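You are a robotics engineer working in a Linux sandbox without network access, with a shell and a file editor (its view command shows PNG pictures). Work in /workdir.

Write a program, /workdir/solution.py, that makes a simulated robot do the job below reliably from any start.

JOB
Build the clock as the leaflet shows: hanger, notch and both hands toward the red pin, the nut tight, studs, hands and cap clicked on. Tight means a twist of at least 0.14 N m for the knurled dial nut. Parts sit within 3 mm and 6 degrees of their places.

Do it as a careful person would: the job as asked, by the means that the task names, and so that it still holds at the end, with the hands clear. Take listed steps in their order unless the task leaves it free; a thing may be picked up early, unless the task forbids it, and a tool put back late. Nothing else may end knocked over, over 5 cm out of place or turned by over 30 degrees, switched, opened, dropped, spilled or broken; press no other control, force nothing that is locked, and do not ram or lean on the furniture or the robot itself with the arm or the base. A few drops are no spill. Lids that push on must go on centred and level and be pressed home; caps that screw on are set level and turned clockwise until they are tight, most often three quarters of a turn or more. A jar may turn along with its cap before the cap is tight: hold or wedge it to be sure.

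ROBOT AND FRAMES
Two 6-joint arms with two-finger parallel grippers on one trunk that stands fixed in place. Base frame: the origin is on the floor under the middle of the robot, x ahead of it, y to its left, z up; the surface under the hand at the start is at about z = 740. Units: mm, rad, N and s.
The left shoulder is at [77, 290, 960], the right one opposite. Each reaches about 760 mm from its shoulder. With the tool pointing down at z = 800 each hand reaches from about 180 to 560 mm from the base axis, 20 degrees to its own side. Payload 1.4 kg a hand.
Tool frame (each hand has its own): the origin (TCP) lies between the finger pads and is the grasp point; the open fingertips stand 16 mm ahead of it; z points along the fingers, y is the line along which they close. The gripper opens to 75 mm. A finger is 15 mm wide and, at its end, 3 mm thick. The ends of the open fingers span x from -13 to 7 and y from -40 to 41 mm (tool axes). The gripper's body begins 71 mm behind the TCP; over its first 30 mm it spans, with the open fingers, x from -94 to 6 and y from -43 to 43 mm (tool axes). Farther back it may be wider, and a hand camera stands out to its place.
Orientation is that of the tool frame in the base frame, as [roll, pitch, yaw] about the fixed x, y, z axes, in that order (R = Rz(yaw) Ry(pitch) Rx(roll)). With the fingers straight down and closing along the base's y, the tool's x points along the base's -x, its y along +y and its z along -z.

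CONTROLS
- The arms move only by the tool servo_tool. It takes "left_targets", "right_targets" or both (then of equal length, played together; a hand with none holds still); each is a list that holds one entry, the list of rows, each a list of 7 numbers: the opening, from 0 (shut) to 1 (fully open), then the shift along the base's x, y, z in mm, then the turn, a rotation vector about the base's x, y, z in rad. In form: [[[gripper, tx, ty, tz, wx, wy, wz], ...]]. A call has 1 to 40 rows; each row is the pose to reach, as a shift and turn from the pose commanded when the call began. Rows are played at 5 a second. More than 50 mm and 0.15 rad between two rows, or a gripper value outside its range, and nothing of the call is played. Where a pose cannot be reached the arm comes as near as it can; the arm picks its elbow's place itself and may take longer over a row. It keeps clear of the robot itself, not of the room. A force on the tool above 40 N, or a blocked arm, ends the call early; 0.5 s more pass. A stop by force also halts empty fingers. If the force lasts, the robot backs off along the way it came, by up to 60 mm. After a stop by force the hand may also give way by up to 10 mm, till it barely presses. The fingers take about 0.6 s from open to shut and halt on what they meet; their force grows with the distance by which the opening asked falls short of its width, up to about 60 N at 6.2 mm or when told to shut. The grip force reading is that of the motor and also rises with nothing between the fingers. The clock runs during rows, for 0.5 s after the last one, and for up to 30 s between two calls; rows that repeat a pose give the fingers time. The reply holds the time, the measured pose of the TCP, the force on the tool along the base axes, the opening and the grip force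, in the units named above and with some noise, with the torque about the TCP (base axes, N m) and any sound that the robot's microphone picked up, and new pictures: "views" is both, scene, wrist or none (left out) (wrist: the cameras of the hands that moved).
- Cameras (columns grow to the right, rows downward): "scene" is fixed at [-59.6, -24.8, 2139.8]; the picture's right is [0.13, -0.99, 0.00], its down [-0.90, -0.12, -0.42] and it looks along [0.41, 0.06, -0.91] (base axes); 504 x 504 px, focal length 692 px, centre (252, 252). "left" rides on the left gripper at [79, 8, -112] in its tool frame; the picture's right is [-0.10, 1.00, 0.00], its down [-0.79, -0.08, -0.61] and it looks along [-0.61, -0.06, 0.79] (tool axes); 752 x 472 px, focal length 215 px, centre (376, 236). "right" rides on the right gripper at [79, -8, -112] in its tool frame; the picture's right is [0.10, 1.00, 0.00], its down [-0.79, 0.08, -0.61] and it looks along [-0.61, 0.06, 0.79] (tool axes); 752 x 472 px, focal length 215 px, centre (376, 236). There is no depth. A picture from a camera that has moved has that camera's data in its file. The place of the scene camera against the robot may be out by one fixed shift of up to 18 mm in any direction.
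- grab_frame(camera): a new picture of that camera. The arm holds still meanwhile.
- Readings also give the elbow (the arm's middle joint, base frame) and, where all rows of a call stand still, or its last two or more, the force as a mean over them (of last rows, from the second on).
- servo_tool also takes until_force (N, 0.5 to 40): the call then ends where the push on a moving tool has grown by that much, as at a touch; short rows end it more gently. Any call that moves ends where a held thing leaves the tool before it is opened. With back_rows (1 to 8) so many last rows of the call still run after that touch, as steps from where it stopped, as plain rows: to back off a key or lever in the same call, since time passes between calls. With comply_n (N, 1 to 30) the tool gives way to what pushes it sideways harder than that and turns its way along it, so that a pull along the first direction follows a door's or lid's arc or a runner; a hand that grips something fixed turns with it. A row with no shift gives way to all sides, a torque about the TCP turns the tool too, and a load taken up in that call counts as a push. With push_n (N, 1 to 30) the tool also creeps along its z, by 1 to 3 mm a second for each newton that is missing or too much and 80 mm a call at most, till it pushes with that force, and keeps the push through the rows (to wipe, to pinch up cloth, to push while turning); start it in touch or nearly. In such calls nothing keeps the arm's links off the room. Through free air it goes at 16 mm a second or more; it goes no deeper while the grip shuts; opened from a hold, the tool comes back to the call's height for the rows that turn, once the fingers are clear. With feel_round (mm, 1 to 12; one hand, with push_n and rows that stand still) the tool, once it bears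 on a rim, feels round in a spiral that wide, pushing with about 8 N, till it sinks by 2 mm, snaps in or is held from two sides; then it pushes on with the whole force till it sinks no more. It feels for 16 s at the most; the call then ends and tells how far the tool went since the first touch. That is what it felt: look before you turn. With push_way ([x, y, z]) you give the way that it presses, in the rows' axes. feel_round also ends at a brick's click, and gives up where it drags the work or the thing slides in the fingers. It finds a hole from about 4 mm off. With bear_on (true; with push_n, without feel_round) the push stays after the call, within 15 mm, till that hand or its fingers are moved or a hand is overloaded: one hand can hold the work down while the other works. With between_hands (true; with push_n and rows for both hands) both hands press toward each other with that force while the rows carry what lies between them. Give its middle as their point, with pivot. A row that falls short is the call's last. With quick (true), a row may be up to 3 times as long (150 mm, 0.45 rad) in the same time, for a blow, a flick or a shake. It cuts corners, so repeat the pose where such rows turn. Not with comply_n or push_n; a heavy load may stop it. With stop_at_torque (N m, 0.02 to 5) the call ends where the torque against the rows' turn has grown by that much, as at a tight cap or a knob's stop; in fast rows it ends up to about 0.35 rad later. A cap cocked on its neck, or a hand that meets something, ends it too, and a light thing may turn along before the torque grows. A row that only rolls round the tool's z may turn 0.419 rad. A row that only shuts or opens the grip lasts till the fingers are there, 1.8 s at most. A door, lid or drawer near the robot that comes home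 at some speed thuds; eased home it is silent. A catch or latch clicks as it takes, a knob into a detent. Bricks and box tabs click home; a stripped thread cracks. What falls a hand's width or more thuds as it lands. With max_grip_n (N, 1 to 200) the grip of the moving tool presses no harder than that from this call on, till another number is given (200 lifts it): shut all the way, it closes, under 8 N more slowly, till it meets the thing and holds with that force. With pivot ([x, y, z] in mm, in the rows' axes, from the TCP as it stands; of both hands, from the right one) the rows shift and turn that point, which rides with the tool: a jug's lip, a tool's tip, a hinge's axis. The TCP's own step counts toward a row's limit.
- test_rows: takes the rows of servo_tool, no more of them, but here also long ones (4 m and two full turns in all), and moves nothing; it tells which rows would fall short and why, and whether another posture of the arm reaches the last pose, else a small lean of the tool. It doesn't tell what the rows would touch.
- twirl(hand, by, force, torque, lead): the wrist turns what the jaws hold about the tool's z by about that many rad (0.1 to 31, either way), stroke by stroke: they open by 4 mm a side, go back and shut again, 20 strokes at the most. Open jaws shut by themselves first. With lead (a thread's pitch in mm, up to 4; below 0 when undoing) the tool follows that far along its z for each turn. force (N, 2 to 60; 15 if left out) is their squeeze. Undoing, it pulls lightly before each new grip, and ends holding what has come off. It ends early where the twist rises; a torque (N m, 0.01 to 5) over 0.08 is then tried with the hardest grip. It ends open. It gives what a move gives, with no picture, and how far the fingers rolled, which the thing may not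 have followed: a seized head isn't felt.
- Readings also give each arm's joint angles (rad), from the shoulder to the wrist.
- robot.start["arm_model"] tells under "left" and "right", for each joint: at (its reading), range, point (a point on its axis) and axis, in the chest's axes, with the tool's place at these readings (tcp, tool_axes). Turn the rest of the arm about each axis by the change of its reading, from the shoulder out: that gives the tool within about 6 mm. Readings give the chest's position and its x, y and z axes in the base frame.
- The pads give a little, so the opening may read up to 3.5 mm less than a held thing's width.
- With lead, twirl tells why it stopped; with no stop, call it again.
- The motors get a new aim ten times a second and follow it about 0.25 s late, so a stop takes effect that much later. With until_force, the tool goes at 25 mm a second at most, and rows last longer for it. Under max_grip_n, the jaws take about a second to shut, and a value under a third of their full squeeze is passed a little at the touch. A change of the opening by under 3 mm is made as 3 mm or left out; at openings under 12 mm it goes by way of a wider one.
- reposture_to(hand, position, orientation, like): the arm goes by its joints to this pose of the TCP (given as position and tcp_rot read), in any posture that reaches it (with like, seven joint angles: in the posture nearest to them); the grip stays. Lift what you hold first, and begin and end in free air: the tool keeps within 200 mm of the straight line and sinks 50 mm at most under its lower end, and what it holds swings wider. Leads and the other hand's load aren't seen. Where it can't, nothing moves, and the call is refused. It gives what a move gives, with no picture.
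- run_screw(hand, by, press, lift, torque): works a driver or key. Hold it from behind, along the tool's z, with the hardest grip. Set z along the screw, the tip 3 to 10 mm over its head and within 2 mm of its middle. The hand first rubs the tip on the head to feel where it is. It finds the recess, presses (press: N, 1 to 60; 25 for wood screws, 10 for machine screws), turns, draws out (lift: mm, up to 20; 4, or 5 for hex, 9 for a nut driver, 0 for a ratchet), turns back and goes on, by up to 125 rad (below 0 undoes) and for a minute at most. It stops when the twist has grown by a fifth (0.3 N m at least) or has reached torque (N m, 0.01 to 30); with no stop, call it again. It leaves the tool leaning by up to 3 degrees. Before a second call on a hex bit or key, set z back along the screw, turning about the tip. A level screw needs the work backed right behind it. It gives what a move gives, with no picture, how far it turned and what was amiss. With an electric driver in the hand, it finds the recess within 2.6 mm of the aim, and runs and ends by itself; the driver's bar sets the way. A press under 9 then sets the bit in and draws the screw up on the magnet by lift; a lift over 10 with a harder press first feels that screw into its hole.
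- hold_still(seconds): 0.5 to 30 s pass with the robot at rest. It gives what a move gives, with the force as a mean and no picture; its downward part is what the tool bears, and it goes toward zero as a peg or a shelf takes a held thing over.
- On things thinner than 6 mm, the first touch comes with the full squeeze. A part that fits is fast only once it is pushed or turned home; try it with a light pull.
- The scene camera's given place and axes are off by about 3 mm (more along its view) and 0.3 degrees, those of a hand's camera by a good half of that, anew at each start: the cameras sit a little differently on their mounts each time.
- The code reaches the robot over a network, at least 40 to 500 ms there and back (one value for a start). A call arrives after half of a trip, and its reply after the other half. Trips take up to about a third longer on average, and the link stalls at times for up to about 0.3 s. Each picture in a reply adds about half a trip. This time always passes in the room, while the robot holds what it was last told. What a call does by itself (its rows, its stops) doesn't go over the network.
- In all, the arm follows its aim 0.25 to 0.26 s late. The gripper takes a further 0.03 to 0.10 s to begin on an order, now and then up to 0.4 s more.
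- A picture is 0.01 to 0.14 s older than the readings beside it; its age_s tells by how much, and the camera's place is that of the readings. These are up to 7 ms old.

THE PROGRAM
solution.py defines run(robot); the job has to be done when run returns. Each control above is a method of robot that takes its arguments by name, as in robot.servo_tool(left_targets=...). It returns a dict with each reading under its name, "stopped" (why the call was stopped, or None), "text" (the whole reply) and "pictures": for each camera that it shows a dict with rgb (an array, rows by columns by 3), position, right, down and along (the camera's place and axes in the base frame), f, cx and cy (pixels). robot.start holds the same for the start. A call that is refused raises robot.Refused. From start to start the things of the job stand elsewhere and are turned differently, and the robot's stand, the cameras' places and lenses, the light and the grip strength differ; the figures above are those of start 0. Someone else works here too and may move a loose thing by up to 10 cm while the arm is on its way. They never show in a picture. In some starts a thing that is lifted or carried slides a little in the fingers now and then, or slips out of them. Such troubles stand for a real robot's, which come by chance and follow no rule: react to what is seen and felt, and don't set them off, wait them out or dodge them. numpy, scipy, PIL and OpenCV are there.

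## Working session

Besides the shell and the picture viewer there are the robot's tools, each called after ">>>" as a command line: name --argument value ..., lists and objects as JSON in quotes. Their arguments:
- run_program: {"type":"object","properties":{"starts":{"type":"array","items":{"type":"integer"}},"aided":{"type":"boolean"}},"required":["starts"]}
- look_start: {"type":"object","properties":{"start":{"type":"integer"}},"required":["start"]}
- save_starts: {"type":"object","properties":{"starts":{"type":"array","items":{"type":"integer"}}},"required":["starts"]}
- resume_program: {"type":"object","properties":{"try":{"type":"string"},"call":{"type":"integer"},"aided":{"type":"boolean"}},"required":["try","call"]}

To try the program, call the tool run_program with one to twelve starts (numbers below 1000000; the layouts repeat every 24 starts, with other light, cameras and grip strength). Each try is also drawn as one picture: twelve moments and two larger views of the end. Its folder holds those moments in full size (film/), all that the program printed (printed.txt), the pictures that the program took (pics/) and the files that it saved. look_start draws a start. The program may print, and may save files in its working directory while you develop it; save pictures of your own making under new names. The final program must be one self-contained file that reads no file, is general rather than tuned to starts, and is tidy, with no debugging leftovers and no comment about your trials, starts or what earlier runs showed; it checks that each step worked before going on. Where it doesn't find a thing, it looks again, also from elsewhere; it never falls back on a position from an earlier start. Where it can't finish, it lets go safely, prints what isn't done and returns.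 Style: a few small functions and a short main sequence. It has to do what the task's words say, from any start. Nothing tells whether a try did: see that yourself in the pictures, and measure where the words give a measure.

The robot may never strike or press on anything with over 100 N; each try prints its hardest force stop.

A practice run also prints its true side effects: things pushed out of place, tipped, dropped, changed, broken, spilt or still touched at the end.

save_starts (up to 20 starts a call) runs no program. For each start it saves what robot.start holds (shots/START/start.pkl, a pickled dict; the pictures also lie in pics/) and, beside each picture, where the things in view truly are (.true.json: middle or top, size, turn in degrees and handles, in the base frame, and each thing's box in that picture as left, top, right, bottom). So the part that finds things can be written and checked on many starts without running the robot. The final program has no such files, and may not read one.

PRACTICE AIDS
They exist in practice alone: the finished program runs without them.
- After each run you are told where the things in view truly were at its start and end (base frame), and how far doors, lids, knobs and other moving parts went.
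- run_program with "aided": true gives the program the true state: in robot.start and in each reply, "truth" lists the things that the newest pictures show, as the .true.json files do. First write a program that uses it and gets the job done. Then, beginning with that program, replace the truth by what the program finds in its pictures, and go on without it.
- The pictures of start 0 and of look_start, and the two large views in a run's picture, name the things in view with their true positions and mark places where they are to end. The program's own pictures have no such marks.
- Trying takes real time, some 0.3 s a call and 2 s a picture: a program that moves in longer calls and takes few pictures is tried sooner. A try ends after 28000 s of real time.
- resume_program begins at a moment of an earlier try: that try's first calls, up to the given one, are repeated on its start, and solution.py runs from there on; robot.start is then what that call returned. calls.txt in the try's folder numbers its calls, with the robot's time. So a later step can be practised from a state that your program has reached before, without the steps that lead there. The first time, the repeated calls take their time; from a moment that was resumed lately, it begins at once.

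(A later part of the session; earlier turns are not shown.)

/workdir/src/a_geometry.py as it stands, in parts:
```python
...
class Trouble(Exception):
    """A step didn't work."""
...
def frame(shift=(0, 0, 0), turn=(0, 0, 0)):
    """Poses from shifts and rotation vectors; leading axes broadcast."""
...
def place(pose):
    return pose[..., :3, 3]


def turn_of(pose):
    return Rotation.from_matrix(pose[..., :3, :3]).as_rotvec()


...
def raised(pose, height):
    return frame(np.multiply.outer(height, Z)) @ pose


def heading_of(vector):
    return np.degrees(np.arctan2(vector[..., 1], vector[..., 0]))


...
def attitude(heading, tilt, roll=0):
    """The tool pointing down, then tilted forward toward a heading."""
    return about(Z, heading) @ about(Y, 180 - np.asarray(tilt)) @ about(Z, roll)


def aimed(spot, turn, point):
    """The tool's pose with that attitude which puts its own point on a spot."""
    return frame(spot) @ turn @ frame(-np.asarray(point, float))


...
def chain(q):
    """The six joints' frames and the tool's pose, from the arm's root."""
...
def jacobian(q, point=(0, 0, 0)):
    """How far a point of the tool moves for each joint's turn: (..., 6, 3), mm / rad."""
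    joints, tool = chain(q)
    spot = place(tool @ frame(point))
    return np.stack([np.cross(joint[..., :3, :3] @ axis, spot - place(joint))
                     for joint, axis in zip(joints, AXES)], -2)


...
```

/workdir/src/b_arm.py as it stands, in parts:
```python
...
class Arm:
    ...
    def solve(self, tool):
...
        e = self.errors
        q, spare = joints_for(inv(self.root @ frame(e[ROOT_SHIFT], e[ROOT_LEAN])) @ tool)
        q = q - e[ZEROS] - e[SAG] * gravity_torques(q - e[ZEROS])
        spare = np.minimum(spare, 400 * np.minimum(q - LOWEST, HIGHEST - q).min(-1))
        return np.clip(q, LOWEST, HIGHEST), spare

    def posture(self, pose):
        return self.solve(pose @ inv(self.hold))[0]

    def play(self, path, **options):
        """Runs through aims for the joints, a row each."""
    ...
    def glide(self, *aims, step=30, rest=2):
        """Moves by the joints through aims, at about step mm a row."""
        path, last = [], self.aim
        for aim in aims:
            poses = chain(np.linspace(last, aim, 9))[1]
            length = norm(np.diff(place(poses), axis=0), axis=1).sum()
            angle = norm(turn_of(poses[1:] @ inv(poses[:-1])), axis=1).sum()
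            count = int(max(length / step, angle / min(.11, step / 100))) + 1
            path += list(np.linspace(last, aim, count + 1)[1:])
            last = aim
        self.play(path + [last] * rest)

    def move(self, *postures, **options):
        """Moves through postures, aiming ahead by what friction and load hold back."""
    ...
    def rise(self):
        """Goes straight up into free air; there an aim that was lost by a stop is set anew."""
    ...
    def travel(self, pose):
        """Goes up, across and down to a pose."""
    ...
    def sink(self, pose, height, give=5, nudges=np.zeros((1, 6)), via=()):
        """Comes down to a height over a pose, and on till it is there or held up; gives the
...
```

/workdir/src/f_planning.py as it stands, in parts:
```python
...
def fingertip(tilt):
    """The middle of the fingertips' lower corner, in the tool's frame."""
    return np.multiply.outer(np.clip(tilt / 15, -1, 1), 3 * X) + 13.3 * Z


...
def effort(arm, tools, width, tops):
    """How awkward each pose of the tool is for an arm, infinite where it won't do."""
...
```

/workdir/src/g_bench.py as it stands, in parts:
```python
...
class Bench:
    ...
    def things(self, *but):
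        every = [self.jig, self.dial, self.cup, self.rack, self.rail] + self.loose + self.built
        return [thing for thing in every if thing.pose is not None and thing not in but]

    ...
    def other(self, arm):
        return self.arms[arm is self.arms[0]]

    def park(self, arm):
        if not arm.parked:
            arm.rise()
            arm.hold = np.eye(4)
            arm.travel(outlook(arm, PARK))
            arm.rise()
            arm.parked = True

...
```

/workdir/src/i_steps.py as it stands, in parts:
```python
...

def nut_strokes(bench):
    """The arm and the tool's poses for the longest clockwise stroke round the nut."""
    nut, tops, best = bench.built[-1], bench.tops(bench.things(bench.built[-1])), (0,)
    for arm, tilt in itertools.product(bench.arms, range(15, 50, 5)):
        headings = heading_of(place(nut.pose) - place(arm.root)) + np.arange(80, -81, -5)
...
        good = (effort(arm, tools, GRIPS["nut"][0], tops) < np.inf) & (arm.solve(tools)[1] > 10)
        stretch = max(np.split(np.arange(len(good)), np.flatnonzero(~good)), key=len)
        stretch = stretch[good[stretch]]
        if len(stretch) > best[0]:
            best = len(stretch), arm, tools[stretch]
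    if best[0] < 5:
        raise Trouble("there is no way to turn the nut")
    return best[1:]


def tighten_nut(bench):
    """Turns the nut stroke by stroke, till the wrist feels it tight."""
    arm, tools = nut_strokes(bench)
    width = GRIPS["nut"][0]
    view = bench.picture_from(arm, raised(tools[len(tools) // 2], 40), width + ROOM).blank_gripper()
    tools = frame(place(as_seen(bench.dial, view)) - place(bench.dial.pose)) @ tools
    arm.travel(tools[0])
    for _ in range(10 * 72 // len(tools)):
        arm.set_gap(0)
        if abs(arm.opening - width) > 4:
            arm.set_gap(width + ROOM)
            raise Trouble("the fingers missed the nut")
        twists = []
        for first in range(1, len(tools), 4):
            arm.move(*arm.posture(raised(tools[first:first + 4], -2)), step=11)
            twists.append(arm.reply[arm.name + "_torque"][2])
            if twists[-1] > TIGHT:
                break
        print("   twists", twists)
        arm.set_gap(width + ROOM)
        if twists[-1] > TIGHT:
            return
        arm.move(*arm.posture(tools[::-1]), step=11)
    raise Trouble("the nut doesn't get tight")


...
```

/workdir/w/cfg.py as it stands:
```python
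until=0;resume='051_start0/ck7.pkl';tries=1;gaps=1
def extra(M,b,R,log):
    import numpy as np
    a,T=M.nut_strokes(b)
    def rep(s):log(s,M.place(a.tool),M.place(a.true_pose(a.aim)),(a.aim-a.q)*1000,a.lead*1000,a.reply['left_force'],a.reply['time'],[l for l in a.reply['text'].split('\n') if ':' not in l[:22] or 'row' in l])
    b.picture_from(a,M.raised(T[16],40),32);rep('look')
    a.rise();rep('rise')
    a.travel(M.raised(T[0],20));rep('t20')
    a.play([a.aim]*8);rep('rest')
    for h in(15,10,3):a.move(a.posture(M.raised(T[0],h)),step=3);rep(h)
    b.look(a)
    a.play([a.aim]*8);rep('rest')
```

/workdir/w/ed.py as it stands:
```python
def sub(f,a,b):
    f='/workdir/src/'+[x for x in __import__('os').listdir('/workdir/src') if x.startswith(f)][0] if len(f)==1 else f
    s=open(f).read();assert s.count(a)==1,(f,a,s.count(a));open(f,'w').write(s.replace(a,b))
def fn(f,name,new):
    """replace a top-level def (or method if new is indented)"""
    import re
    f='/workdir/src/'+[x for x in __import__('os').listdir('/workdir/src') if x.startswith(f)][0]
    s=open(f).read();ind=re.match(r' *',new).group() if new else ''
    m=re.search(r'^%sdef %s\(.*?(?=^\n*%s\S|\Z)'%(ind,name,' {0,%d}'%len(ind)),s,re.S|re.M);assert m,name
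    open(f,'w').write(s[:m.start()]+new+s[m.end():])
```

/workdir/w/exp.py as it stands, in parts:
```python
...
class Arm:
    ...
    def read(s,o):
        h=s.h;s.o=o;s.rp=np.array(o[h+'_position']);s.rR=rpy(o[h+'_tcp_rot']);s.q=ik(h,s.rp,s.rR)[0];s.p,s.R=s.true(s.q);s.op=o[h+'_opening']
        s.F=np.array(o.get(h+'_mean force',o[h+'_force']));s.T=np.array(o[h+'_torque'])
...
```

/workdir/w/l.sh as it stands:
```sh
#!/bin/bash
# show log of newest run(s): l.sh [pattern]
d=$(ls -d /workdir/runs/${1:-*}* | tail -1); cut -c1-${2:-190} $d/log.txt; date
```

```bash
cd /workdir; python - <<'EOF'
exec(open('/workdir/w/ed.py').read())
sub('b','''            count = int(max(length / step, angle / min(.11, step / 100))) + 1
''','''            bend = abs(aim - last)[2]
            count = int(max(length / step, angle / min(.11, step / 100), bend / min(.06, step / 150))) + 1
''')
fn('i','nut_strokes','''def nut_strokes(bench):
    """The arm and the tool's poses for the best clockwise stroke round the nut."""
    nut, tops, best = bench.built[-1], bench.tops(bench.things(bench.built[-1])), (0,)
    for arm, tilt in itertools.product(bench.arms, range(15, 50, 5)):
        headings = heading_of(place(nut.pose) - place(arm.root)) + np.arange(80, -81, -5)
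        tools = aimed(place(bench.dial.pose) + 15.5 * Z, attitude(headings, tilt), fingertip(tilt))
        spare = arm.solve(tools)[1] * (effort(arm, tools, GRIPS["nut"][0], tops) < np.inf)
        stretch = max(np.split(np.arange(len(tools)), np.flatnonzero(spare < 15)), key=len)[1:]
        merit = np.minimum(spare[stretch], 35).sum()
        if merit > best[0]:
            best = merit, arm, tools[stretch]
    if best[0] < 100:
        raise Trouble("there is no way to turn the nut")
    return best[1:]
''')
sub('i','''    arm.travel(tools[0])
''','''    arm.travel(raised(tools[0], 30))
    arm.move(*arm.posture(raised(tools[0], np.array([20, 10, 0]))), step=5)
''')
EOF
python w/p8.py | grep nut; echo "until=9;resume='051_start0/ck7.pkl';tries=1;gaps=1" > w/cfg.py
```

```text
   nut left 31 [  46.48 -103.52] 45.000000000000014
   nut left 29 [ 48.59 -91.41] 45.000000000000014
   nut left 29 [  36.89 -103.11] 45.00000000000003
   nut left 32 [  51.5 -103.5] 34.99999999999999
   nut left 32 [ 56.94 -98.06] 15.000000000000014
   nut left 31 [ 58.61 -91.39] 45.000000000000014
   nut left 23 [ 24.53 -85.47] 45.000000000000014
   nut right 31 [103.52 -46.48] 45.000000000000014
   nut right 32 [ 93.06 -61.94] 15.000000000000014
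```

>>> resume_program --try "051_start0" --call 251 --aided true

```text
start 0: the program ran to its end; ended at 1242 s after 202 calls; force stops 0; side effects: clock dial is still touched; clock stud is still touched; picture: runs/054_start0/film.png
truly, at the start (base frame, mm): clock movement middle [321.0, 99.0, 769.0], turned 75.0 degrees; poured dial middle [575.0, 285.0, 795.0], turned -125.0 degrees; rubber washer middle [388.0, -110.0, 741.0], turned 148.0 degrees; brass washer middle [513.0, -109.0, 741.0], turned 163.0 degrees; knurled dial nut middle [369.0, -5.0, 744.0], turned 168.0 degrees; hour stud middle [484.0, -323.0, 747.0], turned 104.0 degrees; hour stud middle [671.0, -122.0, 747.0], turned 149.0 degrees; hour stud middle [386.0, -160.0, 747.0], turned 162.0 degrees; hour stud middle [412.0, -64.0, 747.0], turned 130.0 degrees; short hour hand middle [497.0, 338.0, 744.0], turned -66.0 degrees; long minute hand middle [454.0, 424.0, 744.0], turned 110.0 degrees; centre cap middle [397.0, 73.0, 745.0], turned -75.0 degrees
truly, at the end (base frame, mm): clock movement middle [532.0, 49.0, 799.0], turned -91.0 degrees; poured dial middle [520.0, 49.0, 792.0], turned -89.0 degrees; brass washer middle [520.0, 49.0, 796.0], turned -143.0 degrees; knurled dial nut middle [521.0, 50.0, 801.0], turned 166.0 degrees; hour stud middle [586.0, 50.0, 800.0], turned 131.0 degrees; hour stud middle [671.0, -122.0, 747.0], turned 149.0 degrees; hour stud middle [386.0, -160.0, 747.0], turned 162.0 degrees; hour stud middle [412.0, -64.0, 747.0], turned 130.0 degrees; short hour hand middle [497.0, 338.0, 744.0], turned -66.0 degrees; long minute hand middle [454.0, 424.0, 744.0], turned 110.0 degrees; centre cap middle [397.0, 73.0,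 745.0], turned -75.0 degrees; leaflet middle [837.0, 55.0, 873.0], turned -91.0 degrees
the right arm stopped: stopped in row 33 (right hand): the arm was blocked (hand on something outside); the commanded pose is now the measured one
the left arm stopped: out of reach
the left arm stopped: out of reach
END at step 8 of 15 calls 453 time 1242.2 real 780
```

```bash
/workdir/w/l.sh
```

```text
===== 7 tightening the nut call 251 time 0 real 0
258     gap 0 19.30 [503.1  48.5 816. ] h46 t45 r0
##    twists [0.03, 0.05, 0.13, 0.07, 0.06, 0.06, 0.06, 0.04]
267     gap 32 32.20 [511.9  63.3 813.9] h-108 t45 r0
270     gap 0 19.20 [502.9  49.3 815.9] h46 t45 r0
##    twists [0.01, 0.05, 0.08, 0.07, 0.03, 0.06, 0.06, 0.05]
279     gap 32 32.20 [512.2  63.6 814. ] h-108 t45 r0
282     gap 0 19.30 [503.4  49.2 817.2] h46 t45 r0
##    twists [0.01, 0.1, 0.05, 0.05, 0.13, 0.07, 0.05, 0.04]
291     gap 32 32.40 [512.   62.4 815.7] h-108 t45 r0
294     gap 0 19.50 [502.8  49.3 816.9] h46 t45 r0
##    twists [0.06, 0.06, 0.07, 0.03, 0.05, 0.01, 0.02, 0.03]
303     gap 32 32.50 [512.4  62.6 814.2] h-108 t45 r1
306     gap 0 19.60 [503.4  48.7 815. ] h46 t45 r-0
##    twists [0.1, 0.07, 0.08, 0.08, 0.06, 0.01, 0.04, 0.05]
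315     gap 32 31.60 [511.8  62.4 814.6] h-108 t45 r0
318     gap 0 19.60 [503.3  48.4 815.6] h46 t45 r-0
##    twists [0.06, 0.1, 0.08, 0.01, 0.01, 0.04, 0.04, 0.0]
327     gap 32 31.60 [512.   63.2 814.8] h-108 t45 r0
330     gap 0 19.60 [503.   49.  815.6] h46 t45 r-0
##    twists [0.03, 0.07, 0.08, 0.06, 0.04, 0.04, 0.13, 0.04]
339     gap 32 31.60 [511.9  62.6 812.9] h-108 t45 r-0
342     gap 0 19.50 [503.8  49.1 816. ] h46 t45 r0
##    twists [0.05, 0.05, 0.03, -0.05, 0.03, 0.06, 0.03, 0.05]
351     gap 32 31.50 [512.4  62.1 814.7] h-108 t45 r-0
354     gap 0 19.30 [504.3  49.4 816.2] h46 t45 r-0
##    twists [0.04, 0.06, 0.08, 0.03, 0.05, 0.03, 0.02, 0.04]
363     gap 32 32.40 [512.8  62.7 815.5] h-108 t45 r0
366     gap 0 19.20 [504.1  49.8 816. ] h46 t45 r-0
##    twists [0.07, 0.07, 0.08, 0.03, 0.05, 0.02, 0.01, 0.03]
375     gap 32 32.20 [511.5  62.4 814.6] h-109 t45 r-0
378     gap 0 19.30 [504.   49.2 816.6] h46 t45 r-0
##    twists [0.03, 0.06, 0.07, 0.05, 0.03, 0.01, 0.03, 0.01]
387     gap 32 32.20 [511.8  63.  814.8] h-108 t45 r0
390     gap 0 19.50 [502.8  48.7 816.2] h46 t45 r-0
##    twists [0.05, 0.04, 0.08, 0.05, 0.06, 0.03, 0.02, 0.06]
399     gap 32 32.40 [512.2  63.2 814.4] h-108 t45 r0
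402     gap 0 19.60 [503.8  49.4 816.3] h46 t45 r-0
##    twists [0.03, 0.07, 0.06, 0.06, 0.04, -0.04, 0.03, 0.03]
411     gap 32 31.60 [511.7  62.7 815.3] h-109 t45 r0
414     gap 0 19.60 [503.1  48.1 816.4] h46 t45 r0
##    twists [0.06, 0.04, 0.08, 0.08, 0.04, 0.0, 0.06, 0.03]
423     gap 32 31.60 [512.   63.6 814.8] h-108 t45 r0
426     gap 0 19.60 [503.7  49.4 815.8] h46 t45 r0
##    twists [0.1, 0.24, 0.52]
430     gap 32 31.60 [501.4  56.7 815. ] h-13 t45 r-0
===== 8 stud 1 call 430 time 1167.10 real 664
431 pick right stud [ 475.3 -318.4  740. ] lean 0 [ 469.  -318.5  763.6] h1 t40 r0
434   still False [ 480.6 -318.4  740. ] yaw 0.94 TRUE [484.0, -323.0, 747.0] yaw 104.0 tilt 0
434 pick right stud [ 480.6 -318.4  740. ] lean 0 [ 474.3 -318.5  763.6] h1 t40 r0
437   still True [ 480.5 -317.2  740. ] yaw 0.94 TRUE [484.0, -323.0, 747.0] yaw 104.0 tilt 0
439     sink r [-3.9  1.4 -2.1] F [-0.4, -0.2, 0.6]
440     press r 0.00 [ 476.7 -315.7  738. ] F [-0.9, -0.9, 0.1] 
441     gap 0 12.30 [ 470.8 -315.8  761.8] h1 t39 r0
441   picked, opening 12.30 tool off [-3.4  1.5 -1.8]
441 line_up right [567.8  50.1 809.9] h30 t39 r0 spare 33
444   hold change [ 0.  0. -0.] 0.0 deg seat change [-1.3 -0.5  1.7] held [574.9  55.6 808.4] TRUE [584.0, 49.0, 818.0] yaw 132.0 tilt 1
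446     sink l [ 6.9 -5.2 15.3] F [0.2, 0.5, 3.2]
447     press l 10 [473.1  93.6 796.4] F [0.0, 0.0, 10.1] 
450     sink r [1.  2.6 3.4] F [-1.3, -0.7, 3.3]
   !! 451 stopped in row 33 (right hand): the arm was blocked (hand on something outside); the commanded pose is now the measured one None 
## the right arm stopped: stopped in row 33 (right hand): the arm was blocked (hand on something outside); the commanded pose is now the measured one
   !! 452 None None left hand out of reach, approached as far as the arm can: row 7 (row 7: the arm would meet the other arm; short by 5.0 mm and 0.017 rad) [0.454, 0.459, 0.0, 2.182, -0.689
## the left arm stopped: out of reach
   !! 453 None None left hand out of reach, approached as far as the arm can: row 1 (row 1: the arm would meet the other arm; short by 9.0 mm and 0.0 rad) [0.454, 0.459, 0.0, 2.18, -0.686, 1
## the left arm stopped: out of reach
## END at step 8 of 15 calls 453 time 1242.20 real 780
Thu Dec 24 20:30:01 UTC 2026
```

```bash
cd /workdir; cat > w/cfg.py <<'EOF'
until=0;resume='051_start0/ck7.pkl';tries=1
def extra(M,b,R,log):
    import numpy as np
    from numpy.linalg import norm,inv
    Z=M.Z
    for a,spot,h,t,out in((b.arms[1],(42,-10),30,40,0),(b.arms[1],(42,-10),30,40,.4),(b.arms[0],(-42,10),-30,20,0)):
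        b.park(b.other(a));a.rise()
        T=M.aimed(M.place(b.dial.pose)+(*spot,13),M.attitude(h,t),M.fingertip(t))
        a.hold,a.gap=M.frame(16*Z),0;s=T@a.hold;a.travel(M.raised(s,8));a.sink(M.raised(s,-14),6,give=3);q=a.q
        u=M.place(T)-M.place(a.root);u[2]=0;u/=norm(u)
        try:
            for F in(10,14,17,20,23,26,29,32):
                aim=q+M.jacobian(q,M.place(a.hold))@(out*u-Z)*F/1000/M.STIFFNESS
                A,B=M.chain(aim)[1],M.chain(q)[1];log(F,'cmd off',M.place(A)-M.place(B),'%.0f mm %.2f rad'%(norm(M.place(A)-M.place(B)),norm(M.turn_of(A@inv(B)))),(aim-q)*100)
                a.glide(aim,step=10,rest=3);A,B=M.chain(aim)[1],M.chain(a.q)[1]
                log('      got',a.reply[a.name+'_force'],'err %.0f mm %.2f rad'%(norm(M.place(A)-M.place(B)),norm(M.turn_of(A@inv(B)))),(aim-a.q)*100,M.place(a.held))
            a.glide(q,step=15)
        except M.Trouble as e:log(e,M.place(a.held),a.reply[a.name+'_force'])
        a.rise()
EOF
```

```text
(no output)
```

>>> resume_program --try "051_start0" --call 251 --aided true

```text
start 0: the program ran to its end; ended at 728 s after 34 calls; force stops 0; side effects: none; picture: runs/055_start0/film.png
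truly, at the start (base frame, mm): clock movement middle [321.0, 99.0, 769.0], turned 75.0 degrees; poured dial middle [575.0, 285.0, 795.0], turned -125.0 degrees; rubber washer middle [388.0, -110.0, 741.0], turned 148.0 degrees; brass washer middle [513.0, -109.0, 741.0], turned 163.0 degrees; knurled dial nut middle [369.0, -5.0, 744.0], turned 168.0 degrees; hour stud middle [484.0, -323.0, 747.0], turned 104.0 degrees; hour stud middle [671.0, -122.0, 747.0], turned 149.0 degrees; hour stud middle [386.0, -160.0, 747.0], turned 162.0 degrees; hour stud middle [412.0, -64.0, 747.0], turned 130.0 degrees; short hour hand middle [497.0, 338.0, 744.0], turned -66.0 degrees; long minute hand middle [454.0, 424.0, 744.0], turned 110.0 degrees; centre cap middle [397.0, 73.0, 745.0], turned -75.0 degrees
truly, at the end (base frame, mm): clock movement middle [530.0, 49.0, 799.0], turned -90.0 degrees; poured dial middle [519.0, 50.0, 792.0], turned -89.0 degrees; brass washer middle [520.0, 49.0, 796.0], turned -141.0 degrees; knurled dial nut middle [519.0, 49.0, 807.0], turned -146.0 degrees; hour stud middle [484.0, -323.0, 747.0], turned 104.0 degrees; hour stud middle [671.0, -122.0, 747.0], turned 149.0 degrees; hour stud middle [386.0, -160.0, 747.0], turned 162.0 degrees; hour stud middle [412.0, -64.0, 747.0], turned 130.0 degrees; short hour hand middle [497.0, 338.0, 744.0], turned -66.0 degrees; long minute hand middle [454.0, 424.0, 744.0], turned 110.0 degrees; centre cap middle [397.0, 73.0, 745.0], turned -75.0 degrees
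END at step 7 of 15 calls 285 time 728.2 real 111
```

```bash
/workdir/w/l.sh | grep -v '!!'
```

```text
255     sink r [ 1.2  3.1 13.3] F [-0.3, -0.6, 2.2]
10 cmd off [-49.7 -34.3 -73.5] 95 mm 0.27 rad [ 0.   7.5  4.8 14.6  0.9  0.1]
      got [2.0, 1.0, 9.9] err 91 mm 0.25 rad [ 0.1  6.7  5.5 13.1  0.2 -0.1] [554.4  49.2 795.6]
14 cmd off [-72.  -49.8 -98.1] 132 mm 0.38 rad [ 0.  10.5  6.7 20.4  1.3  0.1]
the right arm stopped: stopped in row 7 (right hand): the arm was blocked (hand on something outside); the commanded pose is now the measured one [562.6  54.8 804.4] [0.2, 0.1, -0.7]
262     sink r [ 2.   2.1 13.2] F [1.2, 1.1, 2.6]
10 cmd off [-29.1 -18.3 -57.3] 67 mm 0.16 rad [0.  6.7 3.3 6.1 1.2 0.2]
      got [-1.5, -0.6, 8.8] err 64 mm 0.16 rad [0.1 6.5 2.9 6.2 0.6 0.1] [556.   48.6 796.7]
14 cmd off [-42.2 -26.6 -78.5] 93 mm 0.23 rad [0.  9.4 4.6 8.5 1.7 0.3]
      got [-3.6, -1.8, 12.6] err 89 mm 0.22 rad [0.2 9.2 3.4 9.7 0.6 0.3] [555.3  49.3 795. ]
17 cmd off [-52.4 -33.2 -93.7] 112 mm 0.27 rad [ 0.  11.5  5.6 10.3  2.   0.4]
      got [-4.7, -3.5, 15.1] err 107 mm 0.27 rad [ 0.1 10.8  5.1 10.7  0.8  0.4] [555.1  49.2 794.1]
20 cmd off [ -63.   -40.  -108.4] 132 mm 0.32 rad [ 0.  13.5  6.6 12.1  2.4  0.5]
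      got [-3.6, -2.2, 18.4] err 126 mm 0.31 rad [ 0.1 12.1  7.5 11.   1.3  0.1] [554.8  49.3 793.1]
23 cmd off [ -74.   -47.2 -122.4] 151 mm 0.37 rad [ 0.1 15.5  7.6 14.   2.8  0.6]
      got [-5.6, -2.9, 20.7] err 143 mm 0.36 rad [ 0.1 14.5  7.  14.2  1.2  0.3] [553.7  49.1 791.7]
26 cmd off [ -85.4  -54.5 -135.7] 169 mm 0.42 rad [ 0.1 17.5  8.5 15.8  3.1  0.6]
the right arm stopped: stopped in row 5 (right hand): the arm was blocked (hand on something outside); the commanded pose is now the measured one [560.   52.5 800.3] [-1.5, -0.9, 0.3]
274     sink l [ 0.2 -1.2 12.5] F [0.5, -0.8, 5.0]
10 cmd off [-31.2  19.5 -38. ] 53 mm 0.16 rad [0.  5.9 3.7 6.  0.5 0.1]
      got [0.9, -0.2, 10.7] err 51 mm 0.14 rad [0.1 4.7 5.2 4.1 0.3 0.4] [470.   61.5 795.1]
14 cmd off [-44.5  27.7 -51.4] 73 mm 0.22 rad [0.  8.2 5.1 8.4 0.7 0.2]
      got [0.7, -1.2, 14.0] err 70 mm 0.20 rad [0.2 7.  6.4 6.5 0.  0.6] [469.3  62.2 794.2]
17 cmd off [-54.7  34.1 -60.9] 89 mm 0.26 rad [ 0.  10.   6.2 10.2  0.9  0.3]
      got [0.4, -1.2, 16.5] err 84 mm 0.24 rad [0.4 8.4 7.8 7.8 0.1 0.6] [468.2  62.1 793.1]
20 cmd off [-65.1  40.5 -69.7] 104 mm 0.31 rad [ 0.  11.8  7.3 11.9  1.1  0.3]
      got [2.3, -1.3, 19.1] err 97 mm 0.28 rad [ 0.4 10.3  8.2  9.9  0.   0.7] [467.4  63.3 791.9]
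23 cmd off [-75.6  47.  -77.9] 118 mm 0.36 rad [ 0.  13.5  8.4 13.7  1.2  0.3]
      got [2.0, -1.2, 20.7] err 109 mm 0.33 rad [ 0.4 12.1  8.6 11.9  0.1  0.6] [465.7  64.3 790.1]
26 cmd off [-86.3  53.7 -85.6] 133 mm 0.40 rad [ 0.  15.3  9.5 15.5  1.4  0.4]
      got [1.2, -1.7, 23.3] err 123 mm 0.37 rad [ 0.4 13.7  9.7 13.6  0.4  0.6] [465.2  64.6 789.4]
29 cmd off [-97.1  60.3 -92.6] 147 mm 0.45 rad [ 0.  17.1 10.6 17.3  1.5  0.4]
      got [1.9, -1.8, 25.5] err 135 mm 0.41 rad [ 0.4 14.6 11.4 14.8  0.6  0.5] [464.6  64.9 787. ]
32 cmd off [-108.    67.1  -99.1] 161 mm 0.50 rad [ 0.  18.9 11.7 19.1  1.7  0.5]
      got [1.4, -1.0, 29.2] err 146 mm 0.45 rad [ 0.6 15.8 12.  17.1  0.6  0.7] [463.2  65.2 783.4]
## END at step 7 of 15 calls 285 time 728.20 real 111
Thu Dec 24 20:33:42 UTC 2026
```

```bash
cd /workdir; cat > w/cfg.py <<'EOF'
until=0;resume='051_start0/ck7.pkl';tries=1
def extra(M,b,R,log):
    import numpy as np
    from numpy.linalg import norm,inv
    Z=M.Z;a=b.arms[1]
    for spot,h,t,out,F,holds in(((42,-10),30,40,0,22,(1,3,6)),((42,-10),30,40,0,15,(3,6,12)),((42,-10),30,40,.3,24,(2,4,8))):
        b.park(b.other(a));a.rise()
        T=M.aimed(M.place(b.dial.pose)+(*spot,13),M.attitude(h,t),M.fingertip(t))
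        a.hold,a.gap=M.frame(16*Z),0;s=T@a.hold;a.travel(M.raised(s,8));a.sink(M.raised(s,-14),6,give=3);q=a.q
        u=M.place(T)-M.place(a.root);u[2]=0;u/=norm(u)
        try:
            for n in holds:
                aim=q+M.jacobian(q,M.place(a.hold))@(out*u-Z)*F/1000/M.STIFFNESS
                a.play(list(np.linspace(q,aim,6)[1:])+[aim]*n+list(np.linspace(aim,q,6)[1:])+[q])
                log(F,out,n,'ok',M.place(a.held),(aim-q)*100,a.reply['time'])
        except M.Trouble as e:log(F,out,n,e,M.place(a.held),a.reply[a.name+'_force'],a.reply['time'])
        a.rise()
EOF
```

```text
(no output)
```

>>> resume_program --try "051_start0" --call 251 --aided true

```text
start 0: the program ran to its end; ended at 711 s after 21 calls; force stops 0; side effects: none; picture: runs/056_start0/film.png
truly, at the start (base frame, mm): clock movement middle [321.0, 99.0, 769.0], turned 75.0 degrees; poured dial middle [575.0, 285.0, 795.0], turned -125.0 degrees; rubber washer middle [388.0, -110.0, 741.0], turned 148.0 degrees; brass washer middle [513.0, -109.0, 741.0], turned 163.0 degrees; knurled dial nut middle [369.0, -5.0, 744.0], turned 168.0 degrees; hour stud middle [484.0, -323.0, 747.0], turned 104.0 degrees; hour stud middle [671.0, -122.0, 747.0], turned 149.0 degrees; hour stud middle [386.0, -160.0, 747.0], turned 162.0 degrees; hour stud middle [412.0, -64.0, 747.0], turned 130.0 degrees; short hour hand middle [497.0, 338.0, 744.0], turned -66.0 degrees; long minute hand middle [454.0, 424.0, 744.0], turned 110.0 degrees; centre cap middle [397.0, 73.0, 745.0], turned -75.0 degrees
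truly, at the end (base frame, mm): clock movement middle [530.0, 49.0, 799.0], turned -90.0 degrees; poured dial middle [519.0, 49.0, 792.0], turned -89.0 degrees; brass washer middle [520.0, 49.0, 796.0], turned -141.0 degrees; knurled dial nut middle [519.0, 49.0, 807.0], turned -146.0 degrees; hour stud middle [484.0, -323.0, 747.0], turned 104.0 degrees; hour stud middle [671.0, -122.0, 747.0], turned 149.0 degrees; hour stud middle [386.0, -160.0, 747.0], turned 162.0 degrees; hour stud middle [412.0, -64.0, 747.0], turned 130.0 degrees; short hour hand middle [497.0, 338.0, 744.0], turned -66.0 degrees; long minute hand middle [454.0, 424.0, 744.0], turned 110.0 degrees; centre cap middle [397.0, 73.0, 745.0], turned -75.0 degrees
END at step 7 of 15 calls 272 time 711.2 real 88
```

```bash
/workdir/w/l.sh | grep -v '!!'
```

```text
255     sink r [ 1.2  3.1 13.3] F [-0.3, -0.6, 2.2]
22 0 1 ok [557.1  50.  800.1] [ 0.  16.5 10.5 32.1  2.1  0.2] 652.00
22 0 3 ok [557.7  49.6 799.8] [ 0.  16.5 10.5 32.1  2.1  0.2] 655.60
22 0 6 ok [558.3  50.2 799.8] [ 0.  16.5 10.5 32.1  2.1  0.2] 659.90
261     sink r [ 1.3  2.1 13.3] F [-0.6, -0.4, 1.2]
15 0 3 ok [556.8  48.7 799.6] [ 0.  11.2  7.2 21.8  1.3  0.1] 671.70
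15 0 6 ok [556.6  48.8 799.5] [ 0.  11.2  7.2 21.8  1.3  0.1] 676.00
15 0 12 ok [557.5  49.8 802.4] [ 0.  11.2  7.2 21.8  1.3  0.1] 681.50
267     sink r [ 1.   2.8 13.1] F [-0.8, -1.5, 2.6]
24 0.30 2 ok [557.9  50.4 799.8] [ 0.  16.6  8.8 19.5  2.5  0.4] 693.20
24 0.30 4 ok [559.2  51.6 800.5] [ 0.  16.6  8.8 19.5  2.5  0.4] 697.10
24 0.30 8 ok [558.3  51.3 800.7] [ 0.  16.6  8.8 19.5  2.5  0.4] 701.70
## END at step 7 of 15 calls 272 time 711.20 real 88
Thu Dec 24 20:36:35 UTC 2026
```

```bash
cd /workdir; wc -l src/*.py; cat src/a_geometry.py; cat src/b_arm.py
```

```text
  155 src/a_geometry.py
  161 src/b_arm.py
   67 src/c_things.py
  209 src/d_vision.py
  172 src/e_survey.py
  147 src/f_planning.py
  115 src/g_bench.py
  174 src/h_handling.py
  273 src/i_steps.py
 1473 total
"""Builds the poured-clock kit on its jig with two soft-jointed arms.

The hand cameras survey the table, which finds the parts and calibrates both
arms against them. Each part is then fetched (by way of a free spot if it lies
awkwardly), felt onto its seat and checked. Lengths are in mm, poses are 4x4
matrices in the table's frame, and angles are degrees except for the joints.
"""
import itertools
from contextlib import suppress

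import cv2
import numpy as np
from numpy.linalg import inv, norm
from scipy.cluster.hierarchy import fcluster, linkage
from scipy.spatial.distance import pdist
from scipy.spatial.transform import Rotation

X, Y, Z = np.eye(3)
TABLE = 740.0


class Trouble(Exception):
    """A step didn't work."""


# ---------------------------------------------------------------- geometry

def frame(shift=(0, 0, 0), turn=(0, 0, 0)):
    """Poses from shifts and rotation vectors; leading axes broadcast."""
    shift, turn = np.broadcast_arrays(np.asarray(shift, float), np.asarray(turn, float))
    pose = np.zeros(shift.shape[:-1] + (4, 4))
    rotation = Rotation.from_rotvec(turn.reshape(-1, 3).copy()).as_matrix()
    pose[..., :3, :3] = rotation.reshape(shift.shape + (3,))
    pose[..., :3, 3] = shift
    pose[..., 3, 3] = 1
    return pose


def about(axis, degrees):
    return frame(turn=np.multiply.outer(np.radians(degrees), axis))


def place(pose):
    return pose[..., :3, 3]


def turn_of(pose):
    return Rotation.from_matrix(pose[..., :3, :3]).as_rotvec()


def carry(pose, points):
    return points @ np.swapaxes(pose[..., :3, :3], -1, -2) + place(pose)[..., None, :]


def raised(pose, height):
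    return frame(np.multiply.outer(height, Z)) @ pose


def heading_of(vector):
    return np.degrees(np.arctan2(vector[..., 1], vector[..., 0]))


def yaw_of(pose):
    return heading_of(pose[..., :3, 0])


def lean_of(pose):
    return np.degrees(np.arccos(np.clip(pose[..., 2, 2], -1, 1)))


def wrapped(degrees):
    return (degrees + 180) % 360 - 180


def attitude(heading, tilt, roll=0):
    """The tool pointing down, then tilted forward toward a heading."""
    return about(Z, heading) @ about(Y, 180 - np.asarray(tilt)) @ about(Z, roll)


def aimed(spot, turn, point):
    """The tool's pose with that attitude which puts its own point on a spot."""
    return frame(spot) @ turn @ frame(-np.asarray(point, float))


def disc(diameter, low, high, x=0, y=0):
    angle = np.linspace(0, 2 * np.pi, 16 if diameter < 40 else 64, endpoint=False)
    rim = np.c_[np.cos(angle), np.sin(angle)] * diameter / 2 + (x, y)
    return np.array([(*point, z) for z in (low, high) for point in rim])


def box(*spans):
    return np.array(list(itertools.product(*spans)), float)


# -------------------------------------------------------------- kinematics

AXES = np.array([Z, Y, Y, Y, Z, X])
LINKS = frame([(20, 0, 0), (0, 0, 264), (245, 0, 60), (74, 0, 0), (0, 0, 0), (166.3, 0, -44)])
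FLANGE = about(Y, 90)
LOWEST = np.array([-1.9, -1.4, -1.4, -1.48, -1.45, -2.0])
HIGHEST = np.array([1.9, 1.95, 1.3, 1.48, 1.45, 2.0])
WEIGHTS = ((1, (0, 0, 132), 11.8), (2, (122, 0, 60), 8.8), (3, (50, 0, 20), 4.4),
           (4, (30, 0, 0), 3.9), (5, (60, 0, 0), 5.9))    # link, centre, N
STIFFNESS = np.array([80, 80, 80, 10, 10, 10.0])          # N m / rad
FRICTION = np.array([3, 7, 5, 4, 3, 3]) / 1000            # rad by which a joint trails
PLAY = np.array([2.1, 0, 0, 0, 1.0, 0]) / 1000            # rad by which a link trails its motor


def chain(q):
    """The six joints' frames and the tool's pose, from the arm's root."""
    turns, pose, joints = frame(turn=q[..., None] * AXES), np.eye(4), []
    for j in range(6):
        joints.append(pose @ turns[..., j, :, :])
        pose = joints[-1] @ LINKS[j]
    return joints, pose @ FLANGE


def joints_for(pose):
    """Inverse of chain; also gives the room to spare, below 0 if the pose is too far off or
    brings the wrist too near to the trunk."""
    flange = pose @ inv(FLANGE)
    wrist = place(flange @ inv(LINKS[5]))
    swing = np.arctan2(wrist[..., 1], wrist[..., 0])
    m = about(Z, -np.degrees(swing)) @ flange
    pitch = np.arctan2(-m[..., 2, 0], m[..., 0, 0])
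    out = np.hypot(wrist[..., 0], wrist[..., 1]) - 20 - 74 * np.cos(pitch)
    up = wrist[..., 2] + 74 * np.sin(pitch)
    upper, fore, span = 264, np.hypot(245, 60), np.hypot(out, up)
    bend = np.arccos(np.clip((span ** 2 - upper ** 2 - fore ** 2) / (2 * upper * fore), -1, .995))
    shoulder = np.arctan2(out, up) - np.arctan2(fore * np.sin(bend), upper + fore * np.cos(bend))
    elbow = bend - np.arctan2(245, 60)
    q = np.stack([swing, shoulder, elbow, pitch - shoulder - elbow,
                  np.arcsin(np.clip(m[..., 1, 0], -1, 1)),
                  np.arctan2(-m[..., 1, 2], m[..., 1, 1])], -1)
    from_trunk = np.hypot(np.maximum((out + 20) * np.cos(swing) - 90, 0), np.maximum(up + 60, 0))
    return q, np.minimum(upper + fore - span, 2 * (from_trunk - 66))


def jacobian(q, point=(0, 0, 0)):
    """How far a point of the tool moves for each joint's turn: (..., 6, 3), mm / rad."""
    joints, tool = chain(q)
    spot = place(tool @ frame(point))
    return np.stack([np.cross(joint[..., :3, :3] @ axis, spot - place(joint))
                     for joint, axis in zip(joints, AXES)], -2)


def gravity_torques(q):
    joints, _ = chain(q)
    torques = np.zeros(q.shape)
    for link, centre, weight in WEIGHTS:
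        spot = place(joints[link] @ frame(centre))
        for j in range(1, link + 1):
            lever = np.cross(joints[j][..., :3, :3] @ AXES[j], spot - place(joints[j]))
            torques[..., j] -= weight * lever[..., 2] / 1000
    return torques


# ------------------------------------------------------------------ the arms

# What is off in an arm, as (usual value, spread): its root's shift and lean, its joints' zeros
# and their sag per N m, and its camera's shift and turn on the hand.
ROOT_SHIFT, ROOT_LEAN, ZEROS, SAG, CAMERA_SHIFT, CAMERA_TURN = (
    slice(0, 3), slice(3, 6), slice(6, 12), slice(12, 18), slice(18, 21), slice(21, 24))
USUAL, SPREAD = np.array(
    [(0, 10), (0, 8), (0, 6), (0, .008), (0, .018), (0, .001)]
    + [(0, .008), (0, .008), (0, .012), (0, .04), (0, .04), (0, .04)]
    + [(0, 1e-4), (.0005, .0005), (.003, .0015), (.009, .007), (.028, .014), (0, 1e-4)]
    + [(0, .4)] * 3 + [(0, .003)] * 3).T
CLEAR = 860                             # a height above everything on the table but the leaflet
HAND = np.r_[box((-94, 6), (-44, 44), (-64,)), box((0,), (-40, 40), (16,)), box((95,), (0,), (-112, -96))]


def pose_read(reply, name):
    turn = Rotation.from_euler("xyz", reply[name + "_tcp_rot"]).as_rotvec()
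    return frame(reply[name + "_position"], turn)


def camera_read(picture):
    axes = np.transpose([picture[key] for key in ("right", "down", "along")])
    return frame(picture["position"], Rotation.from_matrix(axes).as_rotvec())


class Arm:
    """One arm with its calibration. Its poses are true ones, its joints as the motors read.
    It is steered by the pose of what it holds, or is about to take: hold, in the tool's frame."""

    def __init__(self, robot, name):
        self.robot, self.name = robot, name
        self.side = 1 if name == "left" else -1
        self.root = frame((60, 300 * self.side, 960))
        self.errors, self.table_tone = USUAL.copy(), None
        self.mount = inv(pose_read(robot.start, name)) @ camera_read(robot.start["pictures"][name])
        self.q = self.joints_read(robot.start)
        self.slack = self.lead = self.droop = np.zeros(6)
        self.note(robot.start)
        self.aim, self.aim_known, self.gap = self.q, False, min(self.opening, 75)
        self.hold, self.load, self.parked = np.eye(4), None, False

    def joints_read(self, reply):
        return joints_for(inv(self.root) @ pose_read(reply, self.name))[0]

    def note(self, reply):
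        q = self.joints_read(reply)
        self.slack = np.clip(self.slack + q - self.q, -PLAY, PLAY)
        self.q, self.reply = q, reply
        self.opening = reply[self.name + "_opening"]

    def true_pose(self, q, errors=None):
        e = self.errors if errors is None else errors
        tool = chain(q + e[ZEROS] + e[SAG] * gravity_torques(q))[1]
        return self.root @ frame(e[ROOT_SHIFT], e[ROOT_LEAN]) @ tool

    def eye(self, errors=None):
        e = self.errors if errors is None else errors
        return frame(e[CAMERA_SHIFT], e[CAMERA_TURN]) @ self.mount

    @property
    def tool(self):
        return self.true_pose(self.q - self.slack)

    @property
    def held(self):
        return self.tool @ self.hold

    def solve(self, tool):
        """The joints that come nearest to a pose of the tool, and the room to spare there."""
        e = self.errors
        q, spare = joints_for(inv(self.root @ frame(e[ROOT_SHIFT], e[ROOT_LEAN])) @ tool)
        q = q - e[ZEROS] - e[SAG] * gravity_torques(q - e[ZEROS])
        spare = np.minimum(spare, 400 * np.minimum(q - LOWEST, HIGHEST - q).min(-1))
        return np.clip(q, LOWEST, HIGHEST), spare

    def posture(self, pose):
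        return self.solve(pose @ inv(self.hold))[0]

    def play(self, path, **options):
        """Runs through aims for the joints, a row each."""
        self.heard, self.parked = "", False
        for first in range(0, len(path), 40):
            part = np.array(path[first:first + 40])
            poses, start = chain(part)[1], chain(self.aim)[1]
            moves = np.c_[place(poses) - place(start), turn_of(poses @ inv(start))].tolist()
            rows = [[self.gap / 75, *move] for move in moves]
            self.note(self.robot.servo_tool(**{self.name + "_targets": [rows]}, **options))
            self.heard += str(self.reply.get("heard", ""))
            self.aim = part[-1]
            if self.reply["stopped"] or "out of reach" in self.reply["text"]:
                self.aim, self.aim_known = self.q, False
                raise Trouble(f"the {self.name} arm stopped: {self.reply['stopped'] or 'out of reach'}")

    def glide(self, *aims, step=30, rest=2):
        """Moves by the joints through aims, at about step mm a row."""
        path, last = [], self.aim
        for aim in aims:
            poses = chain(np.linspace(last, aim, 9))[1]
            length = norm(np.diff(place(poses), axis=0), axis=1).sum()
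            angle = norm(turn_of(poses[1:] @ inv(poses[:-1])), axis=1).sum()
            bend = abs(aim - last)[2]
            count = int(max(length / step, angle / min(.11, step / 100), bend / min(.06, step / 150))) + 1
            path += list(np.linspace(last, aim, count + 1)[1:])
            last = aim
        self.play(path + [last] * rest)

    def move(self, *postures, **options):
        """Moves through postures, aiming ahead by what friction and load hold back."""
        aims, last = [], self.aim - self.lead - self.droop
        for posture in postures:
            self.lead = np.clip(self.lead + 3 * (posture - last), -FRICTION - PLAY, FRICTION + PLAY)
            aims.append(posture + self.lead + self.droop)
            last = posture
        self.glide(*aims, **options)

    def column(self, tool):
        """Postures straight up from a pose of the tool to where nothing is in the way."""
        return self.solve(raised(tool, np.linspace(0, max(CLEAR + 25 - tool[2, 3], 0), 6)))[0]

    def rise(self):
        """Goes straight up into free air; there an aim that was lost by a stop is set anew."""
        if self.tool[2, 3] < CLEAR + 15:
            self.move(*self.column(self.tool)[1:], step=15, rest=0 if self.aim_known else 2)
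        if not self.aim_known:
            pose = self.root @ chain(np.clip(self.q, LOWEST, HIGHEST))[1]
            with suppress(self.robot.Refused):
                self.note(self.robot.reposture_to(
                    hand=self.name, position=place(pose).tolist(),
                    orientation=Rotation.from_matrix(pose[:3, :3]).as_euler("xyz").tolist()))
                self.aim, self.aim_known = joints_for(inv(self.root) @ pose)[0], True

    def travel(self, pose):
        """Goes up, across and down to a pose."""
        self.rise()
        tool = pose @ inv(self.hold)
        down = self.column(tool)[::-1] if tool[2, 3] < CLEAR + 15 else self.solve(tool[None])[0]
        across = np.linspace(self.aim, down[0], 7)[1:-1]
        tools = self.true_pose(across)
        lowest = carry(tools, HAND if self.load is None else np.r_[HAND, self.load.corners(self.hold)])
        across[:, 1] -= np.maximum(CLEAR - 15 - lowest[..., 2].min(1), 0) / 400
        self.move(*across, *down, rest=3)

    def sink(self, pose, height, give=5, nudges=np.zeros((1, 6)), via=()):
        """Comes down to a height over a pose, and on till it is there or held up; gives the
        height that is left. At the first stop the joints go through the nudges."""
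        while True:
            self.move(*via, *self.posture(raised(pose, height)) + nudges, step=3)
            left = self.held[2, 3] - pose[2, 3]
            if left < .7 or left - height > give:
                return left
            height, nudges, via = height - np.clip(.75 * left, 1, 6), nudges[-1:], ()

    def press(self, force, q):
        """Presses straight down from the posture q, through the joints' springiness."""
        self.glide(q - jacobian(q, place(self.hold)) @ Z * force / 1000 / STIFFNESS, step=6, rest=3)

    def set_gap(self, gap, force=200):
        self.gap = gap
        self.play([self.aim] * 6, max_grip_n=force)
```

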